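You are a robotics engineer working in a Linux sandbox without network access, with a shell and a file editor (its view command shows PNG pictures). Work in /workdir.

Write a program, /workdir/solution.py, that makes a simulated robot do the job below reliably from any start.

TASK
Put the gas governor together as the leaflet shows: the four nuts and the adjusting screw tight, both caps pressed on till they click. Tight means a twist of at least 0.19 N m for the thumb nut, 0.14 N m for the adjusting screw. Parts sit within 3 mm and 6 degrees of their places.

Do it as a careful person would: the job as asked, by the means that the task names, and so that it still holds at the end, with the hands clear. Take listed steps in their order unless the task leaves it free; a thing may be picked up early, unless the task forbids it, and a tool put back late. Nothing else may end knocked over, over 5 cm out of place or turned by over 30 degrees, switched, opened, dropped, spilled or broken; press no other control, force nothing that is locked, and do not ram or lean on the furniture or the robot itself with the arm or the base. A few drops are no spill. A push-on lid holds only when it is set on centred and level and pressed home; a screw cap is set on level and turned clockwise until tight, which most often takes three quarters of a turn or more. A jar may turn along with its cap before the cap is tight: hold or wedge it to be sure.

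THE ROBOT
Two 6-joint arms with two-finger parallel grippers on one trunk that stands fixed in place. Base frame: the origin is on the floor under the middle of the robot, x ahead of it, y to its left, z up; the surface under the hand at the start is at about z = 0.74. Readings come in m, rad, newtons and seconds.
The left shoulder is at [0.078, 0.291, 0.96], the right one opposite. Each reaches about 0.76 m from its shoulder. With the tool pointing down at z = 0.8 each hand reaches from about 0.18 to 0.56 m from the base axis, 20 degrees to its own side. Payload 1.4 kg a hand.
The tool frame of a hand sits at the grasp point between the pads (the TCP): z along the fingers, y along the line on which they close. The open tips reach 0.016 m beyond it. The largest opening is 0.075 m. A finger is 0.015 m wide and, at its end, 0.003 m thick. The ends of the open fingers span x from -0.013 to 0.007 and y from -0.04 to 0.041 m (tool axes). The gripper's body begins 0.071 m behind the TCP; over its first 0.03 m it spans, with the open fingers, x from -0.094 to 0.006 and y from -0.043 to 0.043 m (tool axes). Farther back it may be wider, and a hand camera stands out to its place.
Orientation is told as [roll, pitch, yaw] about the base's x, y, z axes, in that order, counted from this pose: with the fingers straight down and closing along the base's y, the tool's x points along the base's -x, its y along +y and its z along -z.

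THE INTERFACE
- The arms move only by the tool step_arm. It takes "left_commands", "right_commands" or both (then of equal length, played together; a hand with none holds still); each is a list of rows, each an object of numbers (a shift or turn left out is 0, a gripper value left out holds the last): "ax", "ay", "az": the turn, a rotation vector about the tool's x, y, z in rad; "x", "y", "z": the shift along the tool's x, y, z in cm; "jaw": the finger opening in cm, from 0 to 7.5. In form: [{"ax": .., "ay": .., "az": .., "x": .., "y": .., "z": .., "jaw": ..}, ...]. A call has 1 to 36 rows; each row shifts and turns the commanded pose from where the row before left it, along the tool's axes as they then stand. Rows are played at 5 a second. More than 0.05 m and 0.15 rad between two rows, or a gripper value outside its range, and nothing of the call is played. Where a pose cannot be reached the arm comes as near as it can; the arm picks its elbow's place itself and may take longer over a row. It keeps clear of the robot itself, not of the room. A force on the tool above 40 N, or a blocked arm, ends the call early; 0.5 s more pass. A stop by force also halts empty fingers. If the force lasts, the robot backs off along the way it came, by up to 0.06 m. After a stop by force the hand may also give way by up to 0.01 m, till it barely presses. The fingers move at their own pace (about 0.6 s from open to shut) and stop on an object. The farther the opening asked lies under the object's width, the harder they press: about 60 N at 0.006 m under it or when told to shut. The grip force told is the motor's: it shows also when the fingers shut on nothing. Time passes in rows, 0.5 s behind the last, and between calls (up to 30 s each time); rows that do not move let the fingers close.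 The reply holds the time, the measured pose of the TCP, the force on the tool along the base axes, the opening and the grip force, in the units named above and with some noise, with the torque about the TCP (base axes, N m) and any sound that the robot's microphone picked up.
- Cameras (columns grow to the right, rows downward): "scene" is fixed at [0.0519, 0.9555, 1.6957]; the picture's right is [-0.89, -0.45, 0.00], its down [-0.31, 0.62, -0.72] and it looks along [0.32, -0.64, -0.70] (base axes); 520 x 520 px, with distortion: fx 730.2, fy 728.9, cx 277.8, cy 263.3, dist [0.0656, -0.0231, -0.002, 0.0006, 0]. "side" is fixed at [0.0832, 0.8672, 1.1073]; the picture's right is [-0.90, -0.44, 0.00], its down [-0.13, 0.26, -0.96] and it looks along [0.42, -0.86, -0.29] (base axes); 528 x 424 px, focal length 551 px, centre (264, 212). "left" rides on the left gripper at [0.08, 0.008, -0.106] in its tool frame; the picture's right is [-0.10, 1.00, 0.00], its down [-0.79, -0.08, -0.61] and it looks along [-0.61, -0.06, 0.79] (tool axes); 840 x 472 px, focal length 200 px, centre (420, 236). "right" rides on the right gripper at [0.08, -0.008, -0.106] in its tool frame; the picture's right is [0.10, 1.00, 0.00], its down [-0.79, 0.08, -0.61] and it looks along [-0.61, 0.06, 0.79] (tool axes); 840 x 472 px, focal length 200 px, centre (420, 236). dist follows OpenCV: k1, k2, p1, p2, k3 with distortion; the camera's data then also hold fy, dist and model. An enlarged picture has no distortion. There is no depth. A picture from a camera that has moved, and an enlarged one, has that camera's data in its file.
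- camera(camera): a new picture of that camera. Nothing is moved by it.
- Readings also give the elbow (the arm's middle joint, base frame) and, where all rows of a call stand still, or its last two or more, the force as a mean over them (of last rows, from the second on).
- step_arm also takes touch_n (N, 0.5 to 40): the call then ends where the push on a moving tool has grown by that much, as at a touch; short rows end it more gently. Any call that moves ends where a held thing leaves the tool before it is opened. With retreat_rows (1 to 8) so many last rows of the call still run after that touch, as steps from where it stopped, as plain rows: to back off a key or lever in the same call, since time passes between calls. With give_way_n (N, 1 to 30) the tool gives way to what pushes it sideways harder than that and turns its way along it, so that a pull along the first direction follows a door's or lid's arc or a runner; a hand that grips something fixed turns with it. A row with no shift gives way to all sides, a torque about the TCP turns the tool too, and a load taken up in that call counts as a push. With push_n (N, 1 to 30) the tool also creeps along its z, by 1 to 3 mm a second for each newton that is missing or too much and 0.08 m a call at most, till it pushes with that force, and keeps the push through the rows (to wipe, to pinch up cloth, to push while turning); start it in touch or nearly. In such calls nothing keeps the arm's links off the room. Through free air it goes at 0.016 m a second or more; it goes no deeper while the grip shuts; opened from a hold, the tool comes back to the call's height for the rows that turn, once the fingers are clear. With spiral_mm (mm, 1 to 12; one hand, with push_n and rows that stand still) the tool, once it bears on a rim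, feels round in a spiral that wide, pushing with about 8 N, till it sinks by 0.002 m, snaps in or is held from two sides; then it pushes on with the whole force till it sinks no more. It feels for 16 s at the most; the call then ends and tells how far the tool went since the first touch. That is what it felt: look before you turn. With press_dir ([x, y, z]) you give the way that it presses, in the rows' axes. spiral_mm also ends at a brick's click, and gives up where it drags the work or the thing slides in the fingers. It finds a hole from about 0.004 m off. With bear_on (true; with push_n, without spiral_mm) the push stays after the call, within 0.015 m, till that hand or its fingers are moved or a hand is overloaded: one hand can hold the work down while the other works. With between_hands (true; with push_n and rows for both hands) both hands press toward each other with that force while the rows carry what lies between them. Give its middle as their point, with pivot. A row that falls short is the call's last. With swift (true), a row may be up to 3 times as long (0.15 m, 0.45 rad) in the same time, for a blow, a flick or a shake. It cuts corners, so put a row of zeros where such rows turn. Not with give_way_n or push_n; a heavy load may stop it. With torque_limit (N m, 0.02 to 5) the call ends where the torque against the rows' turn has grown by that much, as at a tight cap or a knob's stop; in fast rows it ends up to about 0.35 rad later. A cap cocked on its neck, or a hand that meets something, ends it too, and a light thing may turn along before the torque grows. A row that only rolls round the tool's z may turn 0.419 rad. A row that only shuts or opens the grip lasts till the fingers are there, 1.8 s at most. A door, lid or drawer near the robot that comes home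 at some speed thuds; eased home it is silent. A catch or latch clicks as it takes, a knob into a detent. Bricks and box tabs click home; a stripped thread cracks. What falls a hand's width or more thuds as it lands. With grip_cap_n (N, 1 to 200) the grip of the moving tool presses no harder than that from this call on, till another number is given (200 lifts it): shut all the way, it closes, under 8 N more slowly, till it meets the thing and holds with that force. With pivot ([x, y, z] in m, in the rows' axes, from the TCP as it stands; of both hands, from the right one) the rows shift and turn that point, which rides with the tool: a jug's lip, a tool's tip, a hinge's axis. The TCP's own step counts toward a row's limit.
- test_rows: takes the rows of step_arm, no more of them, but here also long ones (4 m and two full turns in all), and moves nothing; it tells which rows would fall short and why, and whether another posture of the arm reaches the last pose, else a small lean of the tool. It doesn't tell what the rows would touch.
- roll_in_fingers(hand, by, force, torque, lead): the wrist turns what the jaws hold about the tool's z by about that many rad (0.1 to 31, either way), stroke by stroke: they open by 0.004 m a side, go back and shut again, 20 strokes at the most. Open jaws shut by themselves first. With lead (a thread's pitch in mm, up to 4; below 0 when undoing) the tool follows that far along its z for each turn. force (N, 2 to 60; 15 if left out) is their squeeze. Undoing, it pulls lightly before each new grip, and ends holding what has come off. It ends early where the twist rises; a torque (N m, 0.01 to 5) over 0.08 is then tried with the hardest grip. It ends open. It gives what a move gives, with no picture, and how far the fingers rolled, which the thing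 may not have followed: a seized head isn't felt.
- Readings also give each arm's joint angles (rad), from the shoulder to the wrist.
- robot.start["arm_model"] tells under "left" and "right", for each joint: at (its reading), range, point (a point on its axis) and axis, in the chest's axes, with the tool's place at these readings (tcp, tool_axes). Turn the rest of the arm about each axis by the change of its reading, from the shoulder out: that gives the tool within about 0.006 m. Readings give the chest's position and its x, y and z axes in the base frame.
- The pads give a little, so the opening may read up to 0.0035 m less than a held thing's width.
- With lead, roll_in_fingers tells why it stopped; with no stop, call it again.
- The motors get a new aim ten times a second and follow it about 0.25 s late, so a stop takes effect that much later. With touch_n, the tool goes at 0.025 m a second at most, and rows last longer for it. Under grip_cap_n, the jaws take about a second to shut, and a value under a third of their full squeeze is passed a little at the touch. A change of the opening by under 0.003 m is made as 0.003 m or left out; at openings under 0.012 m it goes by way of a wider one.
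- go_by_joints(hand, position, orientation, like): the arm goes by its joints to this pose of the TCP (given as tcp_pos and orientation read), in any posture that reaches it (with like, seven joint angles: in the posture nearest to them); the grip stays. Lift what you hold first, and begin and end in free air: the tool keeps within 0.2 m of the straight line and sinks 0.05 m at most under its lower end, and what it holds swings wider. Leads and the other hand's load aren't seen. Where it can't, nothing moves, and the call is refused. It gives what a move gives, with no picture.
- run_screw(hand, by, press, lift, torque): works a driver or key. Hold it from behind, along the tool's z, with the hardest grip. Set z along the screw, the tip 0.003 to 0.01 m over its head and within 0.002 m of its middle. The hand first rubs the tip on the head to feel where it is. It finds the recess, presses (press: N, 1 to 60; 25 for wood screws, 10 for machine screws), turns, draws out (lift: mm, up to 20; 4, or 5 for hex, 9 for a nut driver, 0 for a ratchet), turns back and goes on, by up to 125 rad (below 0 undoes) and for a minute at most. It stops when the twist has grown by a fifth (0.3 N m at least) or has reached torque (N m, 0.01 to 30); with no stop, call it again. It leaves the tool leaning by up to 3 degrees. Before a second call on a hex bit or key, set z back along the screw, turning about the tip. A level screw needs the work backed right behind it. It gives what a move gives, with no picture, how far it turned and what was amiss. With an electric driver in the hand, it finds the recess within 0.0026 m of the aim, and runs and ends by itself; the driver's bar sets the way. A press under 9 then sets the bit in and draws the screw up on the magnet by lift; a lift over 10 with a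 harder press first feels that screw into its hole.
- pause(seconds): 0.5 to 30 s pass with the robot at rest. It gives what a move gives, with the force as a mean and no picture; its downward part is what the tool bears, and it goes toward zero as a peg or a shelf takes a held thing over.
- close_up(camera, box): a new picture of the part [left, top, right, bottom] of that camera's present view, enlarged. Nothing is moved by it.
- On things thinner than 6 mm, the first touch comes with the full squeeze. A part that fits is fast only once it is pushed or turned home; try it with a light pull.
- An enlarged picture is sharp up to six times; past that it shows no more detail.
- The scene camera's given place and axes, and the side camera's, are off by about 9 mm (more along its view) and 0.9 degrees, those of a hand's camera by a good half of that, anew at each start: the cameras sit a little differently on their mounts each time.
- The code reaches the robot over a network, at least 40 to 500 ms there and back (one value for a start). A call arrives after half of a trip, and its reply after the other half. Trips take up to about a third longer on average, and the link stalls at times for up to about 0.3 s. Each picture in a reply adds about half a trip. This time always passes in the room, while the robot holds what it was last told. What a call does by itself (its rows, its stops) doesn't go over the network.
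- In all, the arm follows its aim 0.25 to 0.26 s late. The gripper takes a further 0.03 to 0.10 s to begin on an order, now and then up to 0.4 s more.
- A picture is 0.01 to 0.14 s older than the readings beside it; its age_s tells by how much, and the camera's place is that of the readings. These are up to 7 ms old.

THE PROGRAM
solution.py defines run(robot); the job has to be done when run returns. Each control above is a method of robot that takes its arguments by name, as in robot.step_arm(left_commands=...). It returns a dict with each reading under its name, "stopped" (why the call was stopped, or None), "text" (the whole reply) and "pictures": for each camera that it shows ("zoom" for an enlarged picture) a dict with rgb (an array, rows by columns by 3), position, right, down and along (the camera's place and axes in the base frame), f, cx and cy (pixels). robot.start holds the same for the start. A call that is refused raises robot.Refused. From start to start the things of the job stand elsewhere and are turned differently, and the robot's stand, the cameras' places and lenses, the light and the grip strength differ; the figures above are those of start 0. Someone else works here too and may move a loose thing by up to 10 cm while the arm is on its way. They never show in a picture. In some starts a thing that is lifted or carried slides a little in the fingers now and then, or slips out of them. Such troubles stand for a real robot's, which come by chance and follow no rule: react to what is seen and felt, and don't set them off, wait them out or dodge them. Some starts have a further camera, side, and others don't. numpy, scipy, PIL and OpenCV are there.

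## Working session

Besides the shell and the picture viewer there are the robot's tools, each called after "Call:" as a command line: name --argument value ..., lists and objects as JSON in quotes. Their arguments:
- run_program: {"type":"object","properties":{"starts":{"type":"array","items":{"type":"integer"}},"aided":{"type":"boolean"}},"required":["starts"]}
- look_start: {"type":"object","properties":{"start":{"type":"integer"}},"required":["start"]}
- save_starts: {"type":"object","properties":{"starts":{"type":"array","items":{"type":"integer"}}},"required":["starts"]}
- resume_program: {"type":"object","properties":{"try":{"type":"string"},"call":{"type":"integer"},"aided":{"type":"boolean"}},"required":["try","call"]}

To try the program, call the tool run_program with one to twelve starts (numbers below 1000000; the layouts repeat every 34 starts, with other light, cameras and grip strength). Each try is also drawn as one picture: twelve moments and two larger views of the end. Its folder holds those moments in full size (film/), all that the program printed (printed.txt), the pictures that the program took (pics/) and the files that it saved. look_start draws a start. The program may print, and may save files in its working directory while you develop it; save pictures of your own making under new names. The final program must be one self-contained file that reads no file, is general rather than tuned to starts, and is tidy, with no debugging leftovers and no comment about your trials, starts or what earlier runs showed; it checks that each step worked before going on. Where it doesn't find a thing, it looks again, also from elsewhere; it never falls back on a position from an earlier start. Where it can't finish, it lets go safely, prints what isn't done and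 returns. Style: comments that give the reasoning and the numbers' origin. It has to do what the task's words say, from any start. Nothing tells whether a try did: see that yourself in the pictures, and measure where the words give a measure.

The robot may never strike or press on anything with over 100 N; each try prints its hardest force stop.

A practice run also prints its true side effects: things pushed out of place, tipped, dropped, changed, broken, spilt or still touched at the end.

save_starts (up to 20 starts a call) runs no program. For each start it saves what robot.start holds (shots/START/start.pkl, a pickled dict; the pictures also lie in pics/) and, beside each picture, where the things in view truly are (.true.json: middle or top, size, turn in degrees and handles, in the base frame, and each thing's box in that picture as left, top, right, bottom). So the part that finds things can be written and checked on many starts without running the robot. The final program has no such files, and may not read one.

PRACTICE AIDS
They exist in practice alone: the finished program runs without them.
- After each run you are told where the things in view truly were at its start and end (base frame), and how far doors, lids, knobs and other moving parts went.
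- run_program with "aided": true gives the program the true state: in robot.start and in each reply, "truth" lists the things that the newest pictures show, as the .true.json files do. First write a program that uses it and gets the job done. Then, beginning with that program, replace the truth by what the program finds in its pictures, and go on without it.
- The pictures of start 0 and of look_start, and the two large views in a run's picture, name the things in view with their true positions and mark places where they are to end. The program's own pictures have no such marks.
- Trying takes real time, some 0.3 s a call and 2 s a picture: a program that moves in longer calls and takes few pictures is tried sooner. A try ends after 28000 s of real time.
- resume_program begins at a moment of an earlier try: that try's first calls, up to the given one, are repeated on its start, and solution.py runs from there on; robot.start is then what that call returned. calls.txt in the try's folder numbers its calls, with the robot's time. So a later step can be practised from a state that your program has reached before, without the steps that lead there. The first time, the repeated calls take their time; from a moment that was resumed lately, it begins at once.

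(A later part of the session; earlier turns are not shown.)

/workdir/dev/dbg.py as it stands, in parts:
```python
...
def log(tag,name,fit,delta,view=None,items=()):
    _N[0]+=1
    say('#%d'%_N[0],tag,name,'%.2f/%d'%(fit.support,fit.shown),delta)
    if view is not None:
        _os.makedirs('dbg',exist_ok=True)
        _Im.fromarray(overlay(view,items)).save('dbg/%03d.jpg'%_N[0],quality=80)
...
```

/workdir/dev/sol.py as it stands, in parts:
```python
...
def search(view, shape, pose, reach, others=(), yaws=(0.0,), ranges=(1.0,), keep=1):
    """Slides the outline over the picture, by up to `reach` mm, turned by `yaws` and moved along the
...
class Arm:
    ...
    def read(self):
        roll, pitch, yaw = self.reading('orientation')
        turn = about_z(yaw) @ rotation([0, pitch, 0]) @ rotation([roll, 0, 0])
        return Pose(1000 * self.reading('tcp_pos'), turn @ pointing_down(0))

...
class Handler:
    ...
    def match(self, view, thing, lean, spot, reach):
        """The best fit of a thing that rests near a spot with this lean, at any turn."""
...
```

```bash
cd /workdir; cat src/80_assembly.py | sed -n 261,500p; cat dev/dbg.py dev/main.py dev/e22.py
```

```text
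        fits = [refine(view, shape, body.pose @ Pose([*step.at, height]), [0.8, 0.8, 3, 0.05, 0.05, 0.02], others,
                       reach=1.2) for height in np.arange(step.seat, step.entry + 2, 2.0)]
        fit = max(fits, key=lambda fit: fit.support * (fit.shown > 20))
        log('sight', step.name, fit, np.r_[(body.pose.inv() @ fit.pose).t, step.height, math.degrees(fit.pose.lean)], view, [(shape, fit.pose, others)])  #DBG
        return fit

    def sight_square(self, arm, step, poses, doubt):
        """The best fit of a square part near these poses in the body's frame; it may lean by `doubt` more."""
        body, shape = self.bench.body, step.shape
        view = arm.look(body.pose @ [0, 0, STUD_TOP], shape.size + 15)
        sigmas = [4, 4, 40 * doubt, doubt, doubt, 0.1]
        fit = max((locate(view, shape, body.pose @ pose, 15, sigmas, yaws=shape.yaws(0.15), level=True)
                   for pose in poses), key=lambda fit: fit.support)
        log('caught', step.name, fit, np.r_[(body.pose.inv() @ fit.pose).t, math.degrees(fit.pose.lean)], view, [(shape, fit.pose)])  #DBG
        return fit

    def seated(self, step, pose):
        pose = self.bench.body.pose.inv() @ pose
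        return pose.t[2] < step.height + 3.5 and pose.lean < 0.1

    def search_governor(self, step):
        """Looks from three sides for a missing part that may be caught on the governor, or even in its place."""
        arm, swing = max(self.workers(step).items(), key=lambda worker: len(worker[1]))
        # A square part lies on its seat, on the studs' tips, or on both: 24 mm over 88 mm is 0.27 rad.
        poses = [Pose([0, 0, step.seat]), Pose([0, 0, STUD_TOP])] + [
            Pose([0, 0, (step.seat + STUD_TOP) / 2], rotation(about_z(k * math.pi / 4) @ [0.27, 0, 0]))
            for k in range(8)]
        fits = []
        for heading in sides(swing):
            self.travel(arm, self.above(arm, self.hand_at(step, heading, step.entry + step.shape.height + 14)), 75)
            fits.append(self.sight_square(arm, step, poses, 0.06) if step.shape.symmetry else self.sight(arm, step))
            if fits[-1].support > 0.55:
                break
        fit = max(fits, key=lambda fit: fit.support)
        if fit.support > 0.45:
            part = next(thing for thing in self.bench.missing() if thing.name == step.name)
            part.pose = fit.pose
            if self.seated(step, fit.pose):
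                self.bench.things.remove(part)
                self.note(step, True)

    def misplaced(self, arm, step, swing):
        """Looks at a placed part, from up to three sides. Returns its pose if no picture shows it where
        it should be and one shows it higher; if it shows in none, what the fingers felt stands."""
        check(self, step)  #DBG
        wrong = None
        for heading in [None] + sides(swing)[1:]:
            if heading is not None:
                self.move(arm, self.hover(arm, step, heading))
            fit = self.sight(arm, step)
            if fit.support > 0.35:
                if self.seated(step, fit.pose):
                    return None
                wrong = fit.pose
        return wrong

    def take_back(self, step, pose):
        """Makes a badly placed part a loose thing again, so that the step starts over. With no pose, it is
        looked for."""
        self.note(step, False)
        self.bench.things.append(Thing(step.name, pose))
        raise Trouble(f'the {step.name} does not sit right')

    # threads

    def turn(self, arm, rows, **options):
        reply = arm.play(rows, **options)
        if reply['stopped']:
            raise Trouble('the hand was stopped while it turned')
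        return reply[f'{arm.name}_moment'][2]

    def reach_for(self, arm, step, heading):
        """Brings the open fingers round a nut or the screw, wherever the turning has left the governor."""
        self.note(step, True)
        self.observe(arm, self.bench.body, 6)
        if arm.settle(self.hand_at(step, heading, step.tips), 0.7, stride=6)['stopped']:
            raise Trouble(f'the fingers were stopped on their way to the {step.name}')

    def run_down(self, arm, step, swing):
        """Spins a nut or the screw down, as many turns as its thread is long. The grip is so light that
        the pads slip before the governor does."""
        arm.jaws(step.width + 8, grip_cap_n=18)
        while step.turned < step.thread:
            self.reach_for(arm, step, swing[0])
            rows, start, turned = [], step.turned, step.turned
            while turned < min(step.thread, start + 12):
                angle = min(swing[0] - swing[-1], step.thread - turned + 0.1)
                path = [arm.as_read(self.hand_at(step, heading, step.tips))
                        for heading in np.linspace(swing[0], swing[0] - angle, math.ceil(angle / 0.4) + 1)]
                # The arm lags by a row, so each way ends with a row that stands still.
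                stroke = [step.width - 2.5, *path[1:], path[-1], step.width + 8, *path[-2::-1], path[0]]
                if len(rows + stroke) > 36:
                    self.turn(arm, rows, swift=True)
                    rows, step.turned = [], turned
                rows += stroke
                turned += angle - 0.035  # less the wrist's play
            self.turn(arm, rows, swift=True)
            step.turned = turned

    def tighten(self, arm, step, swing):
        """Turns on in steps of 0.1 rad with the hardest grip until the wrist feels the twist, for a turn at
        most. The hand aims 8 mm low, which presses the governor onto the mat so that it does not turn along."""
        headings = np.arange(swing[0], max(swing[-1], swing[0] - 1.6) - 0.01, -0.1)
        for _ in range(math.ceil(7 / (headings[0] - headings[-1]))):
            self.reach_for(arm, step, swing[0])
            arm.jaws(0, grip_cap_n=200)
            if abs(arm.opening - step.width) > 4:
                raise Trouble(f'the {step.name} is not between the fingers')
            path = [arm.as_read(self.hand_at(step, heading, step.tips - 8)) for heading in headings]
            self.turn(arm, [path[0]] * 4)
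            twists = [0.0]
            for before, after in zip(path, path[1:]):
                twists.append(self.turn(arm, [after] * 4, origin=before))
                # The reading has 0.05 N m of noise, so the one before has to bear it out, unless it is far over.
                tight = twists[-1] > step.twist + (0 if twists[-2] > step.twist - 0.1 else 0.1)
                if tight:
                    break
            say('twists', np.array(twists))  #DBG
            arm.play([after.raised(8)] * 3, opening=step.width + 8, origin=after)
            if tight:
                return True
        return False

    def screw_down(self, arm, step, swing):
        self.move(arm, self.hover(arm, step, swing[0]))
        try:
            self.run_down(arm, step, swing)
            check(self, step)  #DBG
            tight = self.tighten(arm, step, swing)
        finally:
            arm.jaws(step.width + 8)
        self.move(arm, self.hover(arm, step, heading_of(arm.pose)), stride=8)
        if not tight:
            step.turned = step.thread / 2
            raise Trouble(f'the {step.name} does not get tight')
        if self.misplaced(arm, step, swing):
            raise Trouble(f'the {step.name} jams before it is down')

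    # the job

    def parts_for(self, step):
        return [thing for thing in self.bench.others() if thing.name == step.name]

    def ready(self, step):
        return bool(self.bench.body.pose and (step.placed or self.parts_for(step)))

    def do(self, step):
        swings = self.workers(step)
        if step.placed:
            arm = max(swings, key=lambda arm: len(swings[arm]))
        else:
            part = min(self.parts_for(step), key=lambda part: min(arm.distance(part.pose.t) for arm in swings))
            arm = self.fetch(part, list(swings))
        swing = swings[arm]
        heading = sides(swing)[0]
        if step.placed:
            self.travel(arm, self.above(arm, self.hover(arm, step, heading)), step.width + 8)
            self.observe(arm, self.bench.body)
            self.move(arm, self.hover(arm, step, heading))
        else:
            self.link.heard = ''
            self.set_in(arm, step, heading + (math.pi / 4 if step.name == RUBBER else 0))
        if step.name == RUBBER:
            # Caught on the studs, its hub stays 11 mm high or more; without it, the spindle is 9.5 mm lower.
            high = self.press(arm, step, heading, 5)
            if not -4.5 < high < 5.5:
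                self.take_back(step, None)
        if step.name.endswith('cap'):
            for force in (10, 16, 24):
                self.press(arm, step, heading, force)
                if 'snap' in self.link.heard:
                    break
            else:
                self.take_back(step, self.sight(arm, step).pose)
        wrong = not step.turned and self.misplaced(arm, step, swing)
        if wrong:
            self.take_back(step, wrong)
        if step.thread:
            self.screw_down(arm, step, swing)
        self.note(step, True)
        self.built = self.bench.body.shape

    def assemble(self):
        """Works through the steps. After trouble it takes stock and tries again, eight times for each step."""
        self.calibrate()
        troubles = 0
        while self.steps:
            step = self.steps[0]
            try:
                for swerve in (0, 0.2, -0.2) if troubles or not self.ready(step) else ():
                    if self.bench.missing():
                        self.survey(swerve)
                        check_survey(self)  #DBG
                    self.empty_hands()
                    lost = any(thing.name == step.name for thing in self.bench.missing())
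                    if troubles and lost and self.bench.body.pose and not step.placed:
                        self.search_governor(step)
                if not self.ready(step):
                    troubles = math.inf
                    raise Trouble('not found: ' + ', '.join(thing.name for thing in self.bench.missing()))
                dump(self)  #DBG
                # Only the bare body can be lifted.
                for _ in range(10 if self.bench.body.shape is SHAPES['body'] else 0):
                    if self.suits(self.bench.body.pose, 2) or not self.arrange():
                        break
                    dump(self)  #DBG
                say('STEP', step.name, self.link.reply['time_s'])  #DBG
                self.do(step)
                self.steps, troubles = self.steps[1:], 0
            except Trouble as trouble:
                say('TROUBLE', trouble, self.link.reply['time_s'])  #DBG
                troubles += 1
                if troubles > 8:
                    raise

    def leave(self):
        """Stands whatever is still in the fingers on the bench, and takes both hands clear."""
        for _ in range(3):
            try:
                self.empty_hands()
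                for arm in sorted(self.arms, key=lambda arm: arm is not self.active):
                    self.park(arm)
                return
            except Trouble as trouble:
                print(f'While clearing the hands: {trouble}.')


def run(robot):
    assembler = Assembler(robot)
    try:
        assembler.assemble()
    except Trouble as trouble:
        print(f'Stopped: {trouble}.')
    except Exception as error:  # a picture or reading that makes no sense must not leave a part in the air
        print(f'Stopped by {error!r}.')
    assembler.leave()
    left = ', '.join(step.name for step in assembler.steps)
    print(f'Not done: {left}.' if left else 'The governor is put together.')
import pickle as _pk, time as _time, os as _os, traceback as _tb
from PIL import Image as _Im
np.set_printoptions(precision=2,suppress=True,linewidth=170,floatmode='fixed')
NAMES={'governor body':'body','governor cover':'cover'}
def overlay(view,items):
    im=view.rgb.copy()
    for shape,pose,*others in items:
        pts,_=view.visible_edges(shape,pose,others[0] if others else ())
        for u,w in view.project(pose@pts):
            if abs(u)<3000 and abs(w)<3000: cv2.circle(im,(int(round(u*8)),int(round(w*8))),9,(255,0,255),-1,cv2.LINE_AA,3)
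    return im
_N=[0];_LOG=[None];_T={};_H=[None]
def say(*a):
    if _LOG[0] is None: _LOG[0]=open('log.txt','w',buffering=1)
    print(*a,file=_LOG[0])
def log(tag,name,fit,delta,view=None,items=()):
    _N[0]+=1
    say('#%d'%_N[0],tag,name,'%.2f/%d'%(fit.support,fit.shown),delta)
    if view is not None:
        _os.makedirs('dbg',exist_ok=True)
        _Im.fromarray(overlay(view,items)).save('dbg/%03d.jpg'%_N[0],quality=80)
def rd(a,tag=''):
    r=a.link.reply
    say('t%.0f'%r['time_s'],a.name[0],tag,'p',a.pose.t,'F',a.reading('wrist_force'),'w%.1f g%.0f'%(a.opening,a.reading('grasp_force')),(r['stopped'] or '')[:60])
_call=Link.call
def _logged(self,control,**a):
    r=_call(self,control,**a)
    for l in r['text'].split('\n'):
        if not l.startswith(('time_s','left','right','chest','stopped')) and l.strip() and 'mean' not in l: say('  >> t%.0f'%r['time_s'],l[:200])
    if r['stopped'] and 'changed by as much' not in r['stopped']: say('  STOP t%.0f'%r['time_s'],r['stopped'][:200])
    return r
Link.call=_logged
def truth_now(H):
    if 'truth' not in H.link.robot.start: return []
    T=H.link.robot.camera(camera=(H.active or H.arms[0]).name)['truth']
    return [dict(t,name=NAMES.get(t['name'],t['name'])) for t in T]
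def check(H,step):
    T=truth_now(H);b=[t for t in T if t['name']=='body'] or [t for t in T if t['name']=='cover']
    if not b: return
    b=b[0];P=standing(np.array(b['centre'][:2])*1000,math.radians(b['yaw']))
    c=[(P.inv()@[*np.array(t['centre'][:2])*1000,1000*t['foot_top_z'][0]],t) for t in T if t['name']==step.name]
    if not c: return say('TRUE',step.name,'hidden')
    p,t=min(c,key=lambda c:np.linalg.norm(c[0][:2]-step.at))
    say('TRUE',step.name,np.round(p-[*step.at,0]),'seat',step.seat,'tilt',t['tilt'],'rel %.0f'%math.degrees(wrap(math.radians(t['yaw']-b['yaw']))),'body',P.t[:2],b['yaw'])
def check_survey(H):
    say('surveyed',H.link.reply['time_s'],[(t.name,t.pose and np.round(t.pose.t[:2]).tolist()) for t in H.bench.things])
def dump(H):
    link=H.link;_os.makedirs('state',exist_ok=True)
    st=dict(arms=[(a.mount.t,a.mount.R,a.error,a.lens) for a in H.arms],things=[(t.name,t.pose and (t.pose.t,t.pose.R)) for t in H.bench.things],
        maps=(H.bench.on_mat.astype('f2'),H.bench.unblocked.astype('f2')),active=H.active and H.active.name,steps=[(s.placed,s.turned) for s in H.steps],t=link.reply['time_s'])
    _pk.dump(st,open('state/%04d.pkl'%link.reply['time_s'],'wb'))
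def restore(robot):
    import zlib,base64
    D=_pk.loads(zlib.decompress(base64.b64decode(STATES[min(STATES,key=lambda t:abs(t-robot.start['time_s']))])))
    H=Assembler.__new__(Assembler);H.link=Link(robot);H.bench=Bench();H.reserved=[];H.arms=[]
    for name,(t,R,e,lens) in zip(('left','right'),D['arms']):
        a=Arm.__new__(Arm);a.link,a.name,a.side=H.link,name,1 if name=='left' else -1
        a.base=np.array([60.,300.*a.side]);a.mount=Pose(t,R);a.error=np.array(e);a.lens=lens;a.grasp=None;H.arms.append(a)
    H.active={'left':H.arms[0],'right':H.arms[1],None:None}[D['active']]
    H.bench.things=[Thing(n,p and Pose(*p)) for n,p in D['things']];b=H.bench.body=[t for t in H.bench.things if t.name=='body'][0]
    H.bench.on_mat,H.bench.unblocked=[cv2.resize(m.astype('f4')*2,None,fx=3,fy=3)[1:,1:][:430,:760] for m in D['maps']];H.bench.free|=H.bench.unblocked>0
    S=leaflet();k=len(S)-len(D['steps']);H.steps=S[k:]
    for s in S[:k]: b.shape=b.shape.plus(SHAPES[s.name],(*s.at,s.seat))
    H.built=b.shape
    for s,(p,t) in zip(H.steps,D['steps']): s.placed,s.turned=p,t
    H.note(H.steps[0],H.steps[0].placed)
    H.calibrate=lambda:None;H.link.call('pause',seconds=.5)
    return H
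def run(robot):
    t0=_time.time();H=Assembler(robot)
    try: H.assemble();say('DONE',H.link.reply['time_s'],'real',round(_time.time()-t0))
    except Exception as e:
        say('FAILED',repr(e),H.link.reply['time_s'],'real',round(_time.time()-t0));say(_tb.format_exc()[-900:])
    H.leave()
def run(robot):
    t0=_time.time()
    if robot.start['time_s']>10:
        H=restore(robot);do=H.do
        def once(step):
            H.do=do;raise Trouble('test')
        H.do=once
    else: H=Assembler(robot)
    try: H.assemble();say('DONE',H.link.reply['time_s'],'real',round(_time.time()-t0))
    except Exception as e:
        say('FAILED',repr(e),H.link.reply['time_s'],'real',round(_time.time()-t0));say(_tb.format_exc()[-900:])
    H.leave()
```

```bash
cd /workdir; cat dev/q11.py dev/q12.py dev/q13.py dev/views.py dev/q15.py; cat dev/base.py | head -60
```

```text
"""offline planner under random moves and drops: q11.py PART(0|1) SEED [P]"""
from sol import *
import sol,pickle,glob,sys,json,time,re,copy
np.set_printoptions(precision=0,suppress=True,linewidth=170)
class R: pass
def load(H,D):
    for a,(t,Rm,e,l) in zip(H.arms,D['arms']): a.error=e
    H.bench.things=[Thing(n,p and Pose(*p)) for n,p in D['things']];H.bench.body=[t for t in H.bench.things if t.name=='body'][0]
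    H.bench.on_mat,H.bench.unblocked=[m.astype(float) for m in D['maps']]
def states():
    S={}
    for d in sorted(glob.glob('/workdir/runs/05[58]_start*')+glob.glob('/workdir/runs/06*_start*')):
        f=sorted(glob.glob(d+'/state/*.pkl'))
        if f and int(f[0][-8:-4])<330: S[int(d.split('start')[1])%34]=f[0]
    return S
class Fake(Assembler):
    P=0.3
    def fits(self,thing,pose):
        t=Thing(thing.name,pose);p=t.posts
        if (self.bench.on_mat[Plan.cells(p)]-p[:,2]).min()<8: return False
        o=np.vstack([x.posts for x in self.bench.others(thing)]+[np.zeros(4)])
        return (np.linalg.norm(p[:,None,:2]-o[:,:2],axis=2)-p[:,None,2]-o[:,2]).min()>8
    def disturb(self,t):
        if self.moves<1 and rng.random()<self.P:
            for _ in range(20):
                p=t.pose.moved(rng.uniform(30,100)*about_z(rng.uniform(0,6.3))[:,0])
                if self.fits(t,p): t.pose=p;self.moves+=1;self.n.append('MOVED');raise Trouble('moved')
    def pick(self,g):
        self.disturb(g.thing)
        g.arm.grasp=g;self.bench.things.remove(g.thing);self.n.append(g.thing.name[:3]+g.arm.name[0].upper()+('%d'%round(math.degrees(g.tilt)) if g.tilt else ''))
    def set_down(self,arm,place):
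        t=arm.held;end=t.settled(place.moved([*rng.normal(0,1.5,2),0]))
        self.bench.things.append(t);arm.grasp=None
        if self.moves<1 and rng.random()<self.P/2:
            k=rng.random();p=standing(t.pose.t*k+end.t*(1-k),end.yaw+k*wrap(t.pose.yaw-end.yaw))
            if len(t.leans)>1 and rng.random()<0.3: p=standing(p.t,rng.uniform(0,6.28))@t.shape.leaning(rng.choice(t.leans[1:]))
            if self.fits(t,p): t.pose=p;self.moves+=1;self.n.append('DROP%d'%math.degrees(p.lean));raise Trouble('moved')
        t.pose=end;self.n[-1]+='>%d,%d'%tuple(end.t[:2])
    def push(self,arm,thing,start,way,*a):
        self.n.append('push');thing.pose=thing.pose.moved(way)
if __name__=='__main__':
  part,seed=int(sys.argv[1]),int(sys.argv[2]);n=bad=0;T0=time.time();picks=0
  for s,f in sorted(states().items())[part::2]:
    rng=np.random.default_rng(100*seed+s)
    r=R();r.start=pickle.load(open('/workdir/shots/0/start.pkl','rb'))
    H=Fake(r);load(H,pickle.load(open(f,'rb')));b=H.bench.body;H.P=float(sys.argv[3]) if sys.argv[3:] else .6
    while H.steps:
        st=H.steps[0];H.n=[];H.moves=0;why=None
        for tries in range(3):
            try:
                for _ in range(10 if b.shape is SHAPES['body'] else 0):
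                    if H.suits(b.pose,2) or not H.arrange(): break
                arms=list(H.workers(st))
                p=min(H.parts_for(st),key=lambda t:min(a.distance(t.pose.t) for a in arms))
                a=H.fetch(p,arms);a.grasp=None;why=None;break
            except Trouble as t:
                if str(t)!='moved': why=str(t)
        n+=H.moves;picks+=len(H.n)
        if why:
            bad+=1;p=min(H.parts_for(st),key=lambda t:min(a.distance(t.pose.t) for a in H.arms)) if 'no hand' in why else p
            print(s,seed,why[:22],p.pose.t[:2],round(math.degrees(p.pose.lean)),'body',b.pose.t[:2],round(math.degrees(b.pose.yaw)),[a.name[0] for a in arms],'|',' '.join(H.n)[-110:],flush=True)
            pickle.dump(dict(arms=[(0,0,a.error,0) for a in H.arms],things=[(t.name,t.pose and (t.pose.t,t.pose.R)) for t in H.bench.things],maps=(H.bench.on_mat.astype('f2'),H.bench.unblocked.astype('f2')),left=len(H.steps)),open(f'/tmp/case_{s}_{seed}_{len(H.steps)}.pkl','wb'))
            H.bench.things.remove(p)
        b.shape=b.shape.plus(st.shape,(*st.at,st.seat));H.steps=H.steps[1:]
  print('disturbances',n,'bad',bad,'picks',picks,'time',round(time.time()-T0))
from q11 import *
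from PIL import Image
def case(f):
    D=pickle.load(open(f,'rb'));r=R();r.start=pickle.load(open('/workdir/shots/0/start.pkl','rb'))
    H=Fake(r);H.P=0;H.n=[];H.moves=0;load(H,D);left=D.get('left') or len(D['steps']);b=H.bench.body
    for st in H.steps[:-left]: b.shape=b.shape.plus(st.shape,(*st.at,st.seat))
    H.steps=H.steps[-left:];st=H.steps[0]
    arms=list(H.workers(st));p=min(H.parts_for(st),key=lambda t:min(a.distance(t.pose.t) for a in arms))
    return H,arms,p
def draw(H,p,label):
    im=np.dstack([np.where(H.bench.unblocked<0,60,200),np.where(H.bench.on_mat>0,255,160),np.where(H.bench.unblocked<0,60,200)]).astype('u1')
    for t in H.bench.others():
        for x,y,r,z in t.posts: cv2.circle(im,tuple(int(i) for i in Plan.cells([x,y]))[::-1],int(r/2),(255,0,0) if t is p else (0,0,0),-1)
    im[Plan.cells([160,0])[0]]=(0,0,255)
    im=np.ascontiguousarray(im[::-1,::-1][40:,60:-60]);cv2.putText(im,label,(5,20),0,.7,(0,0,0),2)
    return cv2.resize(im,None,fx=.62,fy=.62,interpolation=cv2.INTER_AREA)
if __name__=='__main__':
    ims=[]
    for f in sorted(glob.glob('/workdir/cases/*.pkl')):
        H,arms,p=case(f);ims.append(draw(H,p,f[15:-4]+' '+p.name+' '+''.join(a.name[0] for a in arms)))
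        best=[]
        for arm in H.arms:
            for h in np.radians(np.arange(-130,131,6.5)):
                for tilt in np.radians([-31,-22,-12,0,12,22,30,37,43,48,52]):
                    if arm.distance(p.pose.t)>780: continue
                    g=Grasp(arm,p,arm.bearing(p.pose.t)+h,tilt)
                    best.append((H.room(arm,g.pose(),g.width+7,g.rise,H.bench.others(p),0),arm.name[0],round(math.degrees(h)),round(math.degrees(tilt))))
        best.sort(reverse=True)
        print(f[15:-4],p.name,p.pose.t[:2],[(round(b[0],1),*b[1:]) for b in best[:3]],sum(b[0]>1 for b in best),flush=True)
    while len(ims)%4: ims.append(ims[0]*0)
    Image.fromarray(np.vstack([np.hstack(ims[i:i+4]) for i in range(0,len(ims),4)])).save('/tmp/cases.png')
from q12 import *
for f in sorted(glob.glob('/workdir/cases/*'+(sys.argv[1] if sys.argv[1:] else '')+'*.pkl')):
    H,arms,p=case(f);t0=time.time();globals()['rng']=None
    import q11;q11.rng=np.random.default_rng(0)
    for k in range(2):
        try: H.fetch(p,arms);r='ok';break
        except Trouble as t: r='BAD'
    print(f[15:-4],p.name,r,' '.join(H.n)[-150:],round(time.time()-t0),flush=True)
"""rebuilds the views of logged examines"""
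from sol import *
import glob,re,json,pickle,os
from PIL import Image
np.set_printoptions(precision=2,suppress=True,linewidth=170,floatmode='fixed')
class R: pass
def handler(run,t=1e9):
    r=R();r.start=pickle.load(open('/workdir/shots/0/start.pkl','rb'));H=Assembler(r)
    F=sorted(glob.glob(f'/workdir/runs/{run}/state/*.pkl'));f=([f for f in F if int(f[-8:-4])<=t] or F[:1])[-1];D=pickle.load(open(f,'rb'))
    for a,(tt,Rm,e,l) in zip(H.arms,D['arms']): a.mount0=a.mount;a.mount=Pose(tt,Rm);a.error=e
    H.bench.things=[Thing(n,p and Pose(*p)) for n,p in D['things']];b=H.bench.body=[t for t in H.bench.things if t.name=='body'][0]
    H.bench.on_mat,H.bench.unblocked=[m.astype(float) for m in D['maps']]
    for st in H.steps[:-len(D['steps'])]: b.shape=b.shape.plus(st.shape,(*st.at,st.seat))
    H.steps=H.steps[-len(D['steps']):]
    return H
def view_of(H,f,arm,opening=75):
    p=json.load(open(f[:-3]+'json'));p['rgb']=np.array(Image.open(f).convert('RGB'))
    read=camera_of(p)@arm.mount0.inv()
    return View(p,arm.camera(read,arm.error),[(Gripper(opening),arm.corrected(read,arm.error))])
_T={}
def thumbs(run):
    c=f'/tmp/th_{run}.pkl'
    if not os.path.exists(c):
        F=sorted(glob.glob(f'/workdir/runs/{run}/pics/*_zoom.png'),key=lambda f:int(os.path.basename(f).split('_')[0]))
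        pickle.dump((F,np.array([np.array(Image.open(f).convert('L').resize((24,14),Image.BOX)) for f in F],'f4')),open(c,'wb'))
    return pickle.load(open(c,'rb'))
def logged(run,n,H,pos):
    im=Image.open(f'/workdir/runs/{run}/dbg/%03d.jpg'%n);F,T=thumbs(run)
    f=F[abs(T-np.array(im.convert('L').resize((24,14),Image.BOX),'f4')).mean((1,2)).argmin()]
    r,g,b=np.array(im).astype(int).transpose(2,0,1);mag=np.argwhere((r>190)&(b>190)&(g<110))[:,::-1]
    c=(mag.min(0)+mag.max(0))/2 if len(mag) else np.array([420,236])
    return min((view_of(H,f,a) for a in H.arms),key=lambda v:np.linalg.norm(v.project(np.array(pos)+[0,0,8])-c))
def examines(run):
    t=0
    for l in open(f'/workdir/runs/{run}/log.txt'):
        if l.startswith(('STEP','TROUBLE')): t=float(l.split()[-1])
        m=re.match(r'#(\d+) examine ([a-z ]+) ([\d.]+)/(\d+) \[(.*)\]',l)
        if m: yield int(m[1]),m[2],float(m[3]),[float(x) for x in m[5].split()],t
from views import *
import sol,sys
sol_round=sol.mat_round;last=[]
def spy(view,shape,pose):
    inside=view.covered(pose@shape.blocks()[0]);t=view.tones
    last[:]=[sol_round(view,shape,pose),is_mat(t,mat_tone(t))[inside].mean()];return 1
sol.mat_round=spy
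runs=sorted(os.path.basename(d) for d in glob.glob('/workdir/runs/06[379]_*'))[int(sys.argv[1])::2]
for run in runs:
    seen=[]
    for n,name,s,v,t in examines(run):
        if s>0.45 and v[3]<30 or name in('cover','diaphragm','body') or any(np.linalg.norm(np.subtract(v[:2],q))<25 for q in seen): continue
        seen.append(v[:2]);H=handler(run,t);view=logged(run,n,H,v[:3])
        ray=view.camera.R@[*((view.size/2-view.centre)/view.f),1];spot=view.camera.t+ray*(750-view.camera.t[2])/ray[2]
        if np.linalg.norm(spot[:2]-v[:2])>45: spot=np.array(v[:3])
        H.bench.things=[H.bench.body];out=[]
        for nm in TOPPLED:
            th=Thing(nm);fit=H.match(view,th,th.leans[1],spot,20);out.append((fit.support,nm[:9],fit.shown,*last))
        out.sort(reverse=True)
        print(run[4:],n,name[:9],s,np.round(v[:2]),round(v[3]),'|',' | '.join('%.2f %s %d b%.2f i%.2f'%o for o in out[:2]),flush=True)
import numpy as np, pickle, time, os
from scipy.spatial.transform import Rotation as Ro
np.set_printoptions(precision=4,suppress=True,linewidth=170)
DOWN=np.diag([-1.,1.,-1.])
def rot(v): return Ro.from_rotvec(np.asarray(v,float)).as_matrix()
def rvec(R): return Ro.from_matrix(R).as_rotvec()
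def rpy2R(o): return Ro.from_euler('xyz',o).as_matrix()@DOWN
def R2rpy(R): return Ro.from_matrix(R@DOWN.T).as_euler('xyz')
def ori(yaw=0,tilt=0):
    # tilt>0: fingers lean away from the camera side
    return rot([0,0,yaw])@rot([0,-tilt,0])@DOWN
class Arm:
    def __init__(s,robot,hand,last):
        s.robot=robot;s.h=hand;s.last=last
    @property
    def r(s): return s.last[0]
    @property
    def p(s): return np.array(s.r[s.h+'_tcp_pos'])
    @property
    def R(s): return rpy2R(s.r[s.h+'_orientation'])
    @property
    def q(s): return np.array(s.r[s.h+'_joint angles'])
    @property
    def F(s): return np.array(s.r[s.h+'_wrist_force'])
    @property
    def M(s): return np.array(s.r[s.h+'_moment'])
    @property
    def opening(s): return s.r[s.h+'_opening']
    def rows(s,p,R,step=0.04,astep=0.12,p0=None,R0=None):
        p0=s.p if p0 is None else p0;R0=s.R if R0 is None else R0
        w=rvec(R0.T@R);d=np.asarray(p)-p0
        n=int(max(1,np.ceil(np.linalg.norm(d)/step),np.ceil(np.linalg.norm(w)/astep)))
        out=[]
        for i in range(n):
            Ri=R0@rot(w*i/n);t=Ri.T@d/n*100
            out.append(dict(x=float(t[0]),y=float(t[1]),z=float(t[2]),ax=float(w[0]/n),ay=float(w[1]/n),az=float(w[2]/n)))
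        return out
    def step(s,rows,**k):
        while rows:
            r=s.robot.step_arm(**{s.h+'_commands':rows[:36]},**k);s.last[0]=r;rows=rows[36:]
            if r['stopped']: print('STOP',r['stopped']);break
        return r
    def go(s,p,R=None,jaw=None,step=0.04,astep=0.12,**k):
        rows=s.rows(p,s.R if R is None else R,step,astep)
        if jaw is not None: rows[0]['jaw']=jaw*100
        return s.step(rows,**k)
    def jaw(s,w,**k): return s.step([{'jaw':w*100}],**k)
    def zoom(s,u,v,k):
        w,h=420/k,236/k
        u=min(max(u,w),840-w);v=min(max(v,h),472-h)
        return s.robot.close_up(camera=s.h,box=[u-w,v-h,u+w,v+h])
def proj(p,X):
    d=np.asarray(X)-p['position']
    return np.stack([p['cx']+p['f']*(d@p['right'])/(d@p['along']),p['cy']+p['f']*(d@p['down'])/(d@p['along'])],-1)
def campose(a):
    sg=1 if a.h=='left' else -1
    R=a.R
    return dict(position=a.p+R@[0.08,0.008*sg,-0.106],right=R@[-0.1*sg,.995,0],down=R@[-.786,-.08*sg,-.613],along=R@[-.61,-.06*sg,.79],f=200.3,cx=420,cy=236)

class Kin:
```

```bash
cd /workdir; for r in 067 069; do python3 tools/rep.py $r | cut -c1-220; done; cat tools/rep.py
```

```text
170 | tilt0 | slid body [6 0 4 1 6 0] | STOP t1207 stopped in row 5 (right hand): the held thing left the tool; the commanded | TROUBLE the thumb nut is not in the fingers 1207.9 | >> t1489 heard: thud | STOP t1489 stopp
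172 | tilt0 | TROUBLE the thumb nut is not where it was 1604.7 | DONE 2620.8 real 2195 {}
174 | TROUBLE the spring button is not where it was 493.4 | DONE 1855.2 real 1807 {'filter ring': 2}
176 | TROUBLE the thumb nut is not where it was 274.6 | tilt0 | slid body [4 0 2 0 4 1] | DONE 2282.5 real 1989 {}
178 | tilt0 | >> t712 heard: thud | STOP t712 stopped in row 4 (right hand): the held thing left the tool; the commanded  | TROUBLE the cover is not in the fingers 713.1 | >> t1142 heard: thud | STOP t1142 stopped in row
180 | tilt12 | DONE 1849.1 real 1792 {}
182 | tilt48 | slid body [-3  2 -2  1  0  2] | DONE 2131.6 real 1889 {'filter ring': 2}
184 | tilt30 | TROUBLE the cover is not where it was 603.9 | DONE 2138.9 real 2040 {}
186 | tilt37 | slid body [-3  0  5 -1 -7  0] | slid filter ring [ 2  0  7  0 -2  0] | slid spring [-1  0  0  0  5  0] | DONE 2154.2 real 1909 {}
194 | TROUBLE the diaphragm is not where it was 307.7 | DONE 1954.2 real 1907 {}
196 | DONE 1800.6 real 1845 {'filter ring': 2}
200 | tilt0 | STOP t303 stopped in row 20 (left hand): the held thing left the tool; the commanded  | TROUBLE the body is not in the fingers 304.2 | TROUBLE the valve spindle is not where it was 466.6 | STOP t874 stopped
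low: [('ins', 'body', 0.17), ('ins', 'diaphragm', 0.42), ('ins', 'spring button', 0.39), ('obs', 'body', 0.35), ('obs', 'cover', 0.11), ('obs', 'diaphragm', 0.06), ('obs', 'spring', 0.44), ('obs', 'spring button', 0.02),
171 | STOP t303 stopped in row 3 (left hand): the held thing left the tool; the commanded p | TROUBLE the valve spindle is not in the fingers 304.2 | TROUBLE the valve spindle could not be brought within reach 358.6 | TR
173 | tilt0 | TROUBLE the filter ring is not where it was 346.2 | slid diaphragm [ 2  0  1  1  1 -4] | DONE 2636.2 real 1728 {}
175 | tilt30 | slid body [-1 -1  8  2 -5  0] | STOP t550 stopped in row 4 (right hand): the held thing left the tool; the commanded  | TROUBLE the cover is not in the fingers 550.6 | TROUBLE the cover is not where it was
177 | TROUBLE the valve spindle is not where it was 329.9 | DONE 2319.4 real 1615 {}
179 | tilt0 | STOP t445 stopped in row 6 (left hand): the held thing left the tool; the commanded p | TROUBLE the valve spindle is not in the fingers 446.3 | STOP t706 stopped in row 3 (left hand): the held thing left th
181 | tilt0 | STOP t299 stopped in row 7 (right hand): the held thing left the tool; the commanded  | TROUBLE the body is not in the fingers 300.0 | STOP t301 stopped in row 2 (right hand): the held thing left the tool; 
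183 | tilt0 | DONE 1669.3 real 1329 {}
185 | tilt0 | DONE 2001.3 real 1490 {}
187 | tilt22 | STOP t1347 stopped in row 4 (right hand): the held thing left the tool; the commanded | TROUBLE the thumb nut is not in the fingers 1347.8 | DONE 2109.0 real 1569 {}
188 | tilt0 | DONE 1875.2 real 1463 {}
189 | tilt0 | STOP t844 stopped in row 5 (right hand): the held thing left the tool; the commanded  | TROUBLE the thumb nut is not in the fingers 845.2 | DONE 2252.5 real 1620 {'spring button': 2}
190 | tilt22 | slid spring [  1   1 -16   1  20  -1] | slid spring [ -1  -1  16   0 -16   0] | DONE 2172.3 real 1541 {'spring button': 2}
low: [('cal', 'right', 0.28), ('ins', 'diaphragm', 0.43), ('obs', 'body', 0.32), ('obs', 'cover', 0.07), ('obs', 'filter ring', 0.02), ('spo', 'body', 0.23)]
import sys,re,glob,collections,numpy as np
D=collections.defaultdict(list);tw=[]
for f in sorted(glob.glob(f'/workdir/runs/{sys.argv[1]}_start*/log.txt')):
    out=[];ends=collections.Counter()
    for l in open(f):
        l=l.rstrip()
        if l.startswith(('TROUBLE','FAILED','DONE','  STOP')) or ('heard' in l and 'snap' not in l): out.append(l.strip()[:85])
        if l.startswith('ends'): ends[l[5:l.index('[')-1]]+=1
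        if l.startswith('site') and l.endswith('[]'): out.append('tilt'+l.split()[-3])
        m=re.match(r'#\d+ (\w+) (.*?) (\d\.\d\d)/(\d+) \[(.*)\]',l)
        if m:
            D[m.group(1),m.group(2)].append(float(m.group(3)))
            if m.group(1)=='inspect':
                v=np.array(m.group(5).split(),float)
                if np.linalg.norm(v[:3])>3.5 or np.linalg.norm(v[3:])>4: out.append('slid %s %s'%(m.group(2),np.round(v).astype(int)))
            if m.group(1)=='caught': ends['caught']+=1
    print(f.split('/')[-2][9:],'|',' | '.join(out),{k:v for k,v in ends.items() if v>{'thumb nut':4,'caught':2}.get(k,1)})
print('low:',[(k[0][:3],k[1],min(v)) for k,v in sorted(D.items()) if min(v)<.45 and k[0] in('observe','inspect','calibrate','spot')])
```

```bash
cd /workdir; cat > tools/slips.py <<'EOF'
import glob,re,ast,numpy as np,sys
for f in sorted(glob.glob('/workdir/runs/0[5-9]*_start*/log.txt')):
    L=open(f).read().split('\n');out=[]
    for i,l in enumerate(L):
        m=re.match(r'TROUBLE the (.*) is not in the fingers',l)
        if not m: continue
        nm=m[1];st=[x for x in L[max(0,i-4):i] if 'STOP' in x];row=re.search(r'row (\d+)',st[-1])[1] if st else '-'
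        before=[x for x in L[:i] if x.startswith('t') and ' shut ' in x]
        p0=np.array(re.search(r'p \[(.*?)\]',before[-1])[1].split(),float)[:2] if before else np.zeros(2)
        res='?'
        for j in range(i+1,len(L)):
            if L[j].startswith(('STEP','FAILED')): break
            e=re.match(r'#\d+ examine '+nm+r' ([\d.]+)/\d+ \[(.*)\]',L[j])
            if e and float(e[1])>.45: v=np.array(e[2].split(),float);res=v
            if L[j].startswith('surveyed'):
                T=dict(ast.literal_eval(L[j].split(' ',2)[2]));b=T['body']
                if not isinstance(res,str) and b: res='lean%d d%d from%d path%d'%(res[3],np.linalg.norm(res[:2]-b),np.linalg.norm(res[:2]-p0),np.linalg.norm(p0-b));break
            if re.match(r'#\d+ (caught|sight)',L[j]): res='gov?';break
        out.append(f'{nm[:9]} r{row} {res}')
    if out: print(f.split('/')[-2],'OK' if any(l.startswith('DONE') for l in L) else 'FAIL',' | '.join(out))
EOF
python3 tools/slips.py | cut -c1-300
```

```text
051_start83 FAIL cover r4 [ 3.0416e+02 -1.7049e+02  7.4087e+02  3.7000e-01  1.9000e-01  8.5000e-01] | cover r4 [ 3.0416e+02 -1.7049e+02  7.4087e+02  3.7000e-01  1.9000e-01  8.5000e-01]
055_start107 OK diaphragm r1 lean0 d197 from270 path167 | thumb nut r4 lean0 d490 from3 path490
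055_start115 OK body r3 lean0 d0 from38 path38
055_start85 OK valve spi r1 lean105 d309 from43 path350 | valve spi r7 lean105 d100 from198 path298 | thumb nut r- lean0 d119 from248 path130
058_start102 FAIL thumb nut r5 lean0 d143 from41 path144
058_start114 FAIL body r8 lean0 d0 from24 path25 | body r4 lean0 d0 from251 path251
058_start120 OK thumb nut r9 lean0 d79 from87 path165
058_start121 OK thumb nut r5 lean0 d299 from14 path314
062_start136 OK diaphragm r2 lean0 d140 from2 path141 | thumb nut r- lean0 d142 from1 path143
062_start144 OK dust cap r8 lean179 d269 from216 path464
062_start150 OK diaphragm r24 lean0 d119 from428 path521 | thumb nut r1 lean179 d728 from26 path754 | thumb nut r16 lean0 d150 from309 path454
062_start153 OK cover r4 lean0 d334 from13 path340
063_start23 OK cover r4 lean0 d180 from5 path175 | test poin r- lean0 d134 from7 path141
063_start26 FAIL thumb nut r5 lean0 d126 from6 path124
063_start30 FAIL filter ri r5 lean1 d196 from73 path181 | valve spi r3 lean104 d369 from28 path344 | valve spi r11 lean104 d301 from38 path330 | valve spi r4 lean104 d298 from41 path321 | thumb nut r4 lean90 d285 from54 path339 | thumb nut r- ? | thumb nut r9 lean89 d268 from489 path267
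063_start31 OK thumb nut r5 lean0 d124 from4 path127
067_start170 OK thumb nut r5 lean0 d272 from7 path276 | thumb nut r5 lean179 d280 from59 path329 | thumb nut r5 lean0 d158 from235 path275
067_start178 OK cover r4 lean0 d523 from9 path531 | thumb nut r5 lean179 d338 from20 path347
067_start200 OK body r20 lean0 d0 from77 path77 | spring bu r4 lean179 d159 from149 path285 | thumb nut r11 lean179 d311 from17 path328 | thumb nut r4 lean179 d358 from70 path304 | thumb nut r4 lean179 d424 from85 path339 | thumb nut r5 lean0 d383 from8 path375
069_start171 FAIL valve spi r3 lean104 d100 from17 path117
069_start175 OK cover r4 lean0 d636 from1 path634
069_start179 FAIL valve spi r6 lean0 d297 from105 path402 | spring r3 gov?
069_start181 OK body r7 lean2 d0 from188 path188 | diaphragm r2 gov? | diaphragm r2 gov?
069_start187 OK thumb nut r4 lean0 d171 from17 path187
069_start189 OK thumb nut r5 lean179 d179 from48 path135
```

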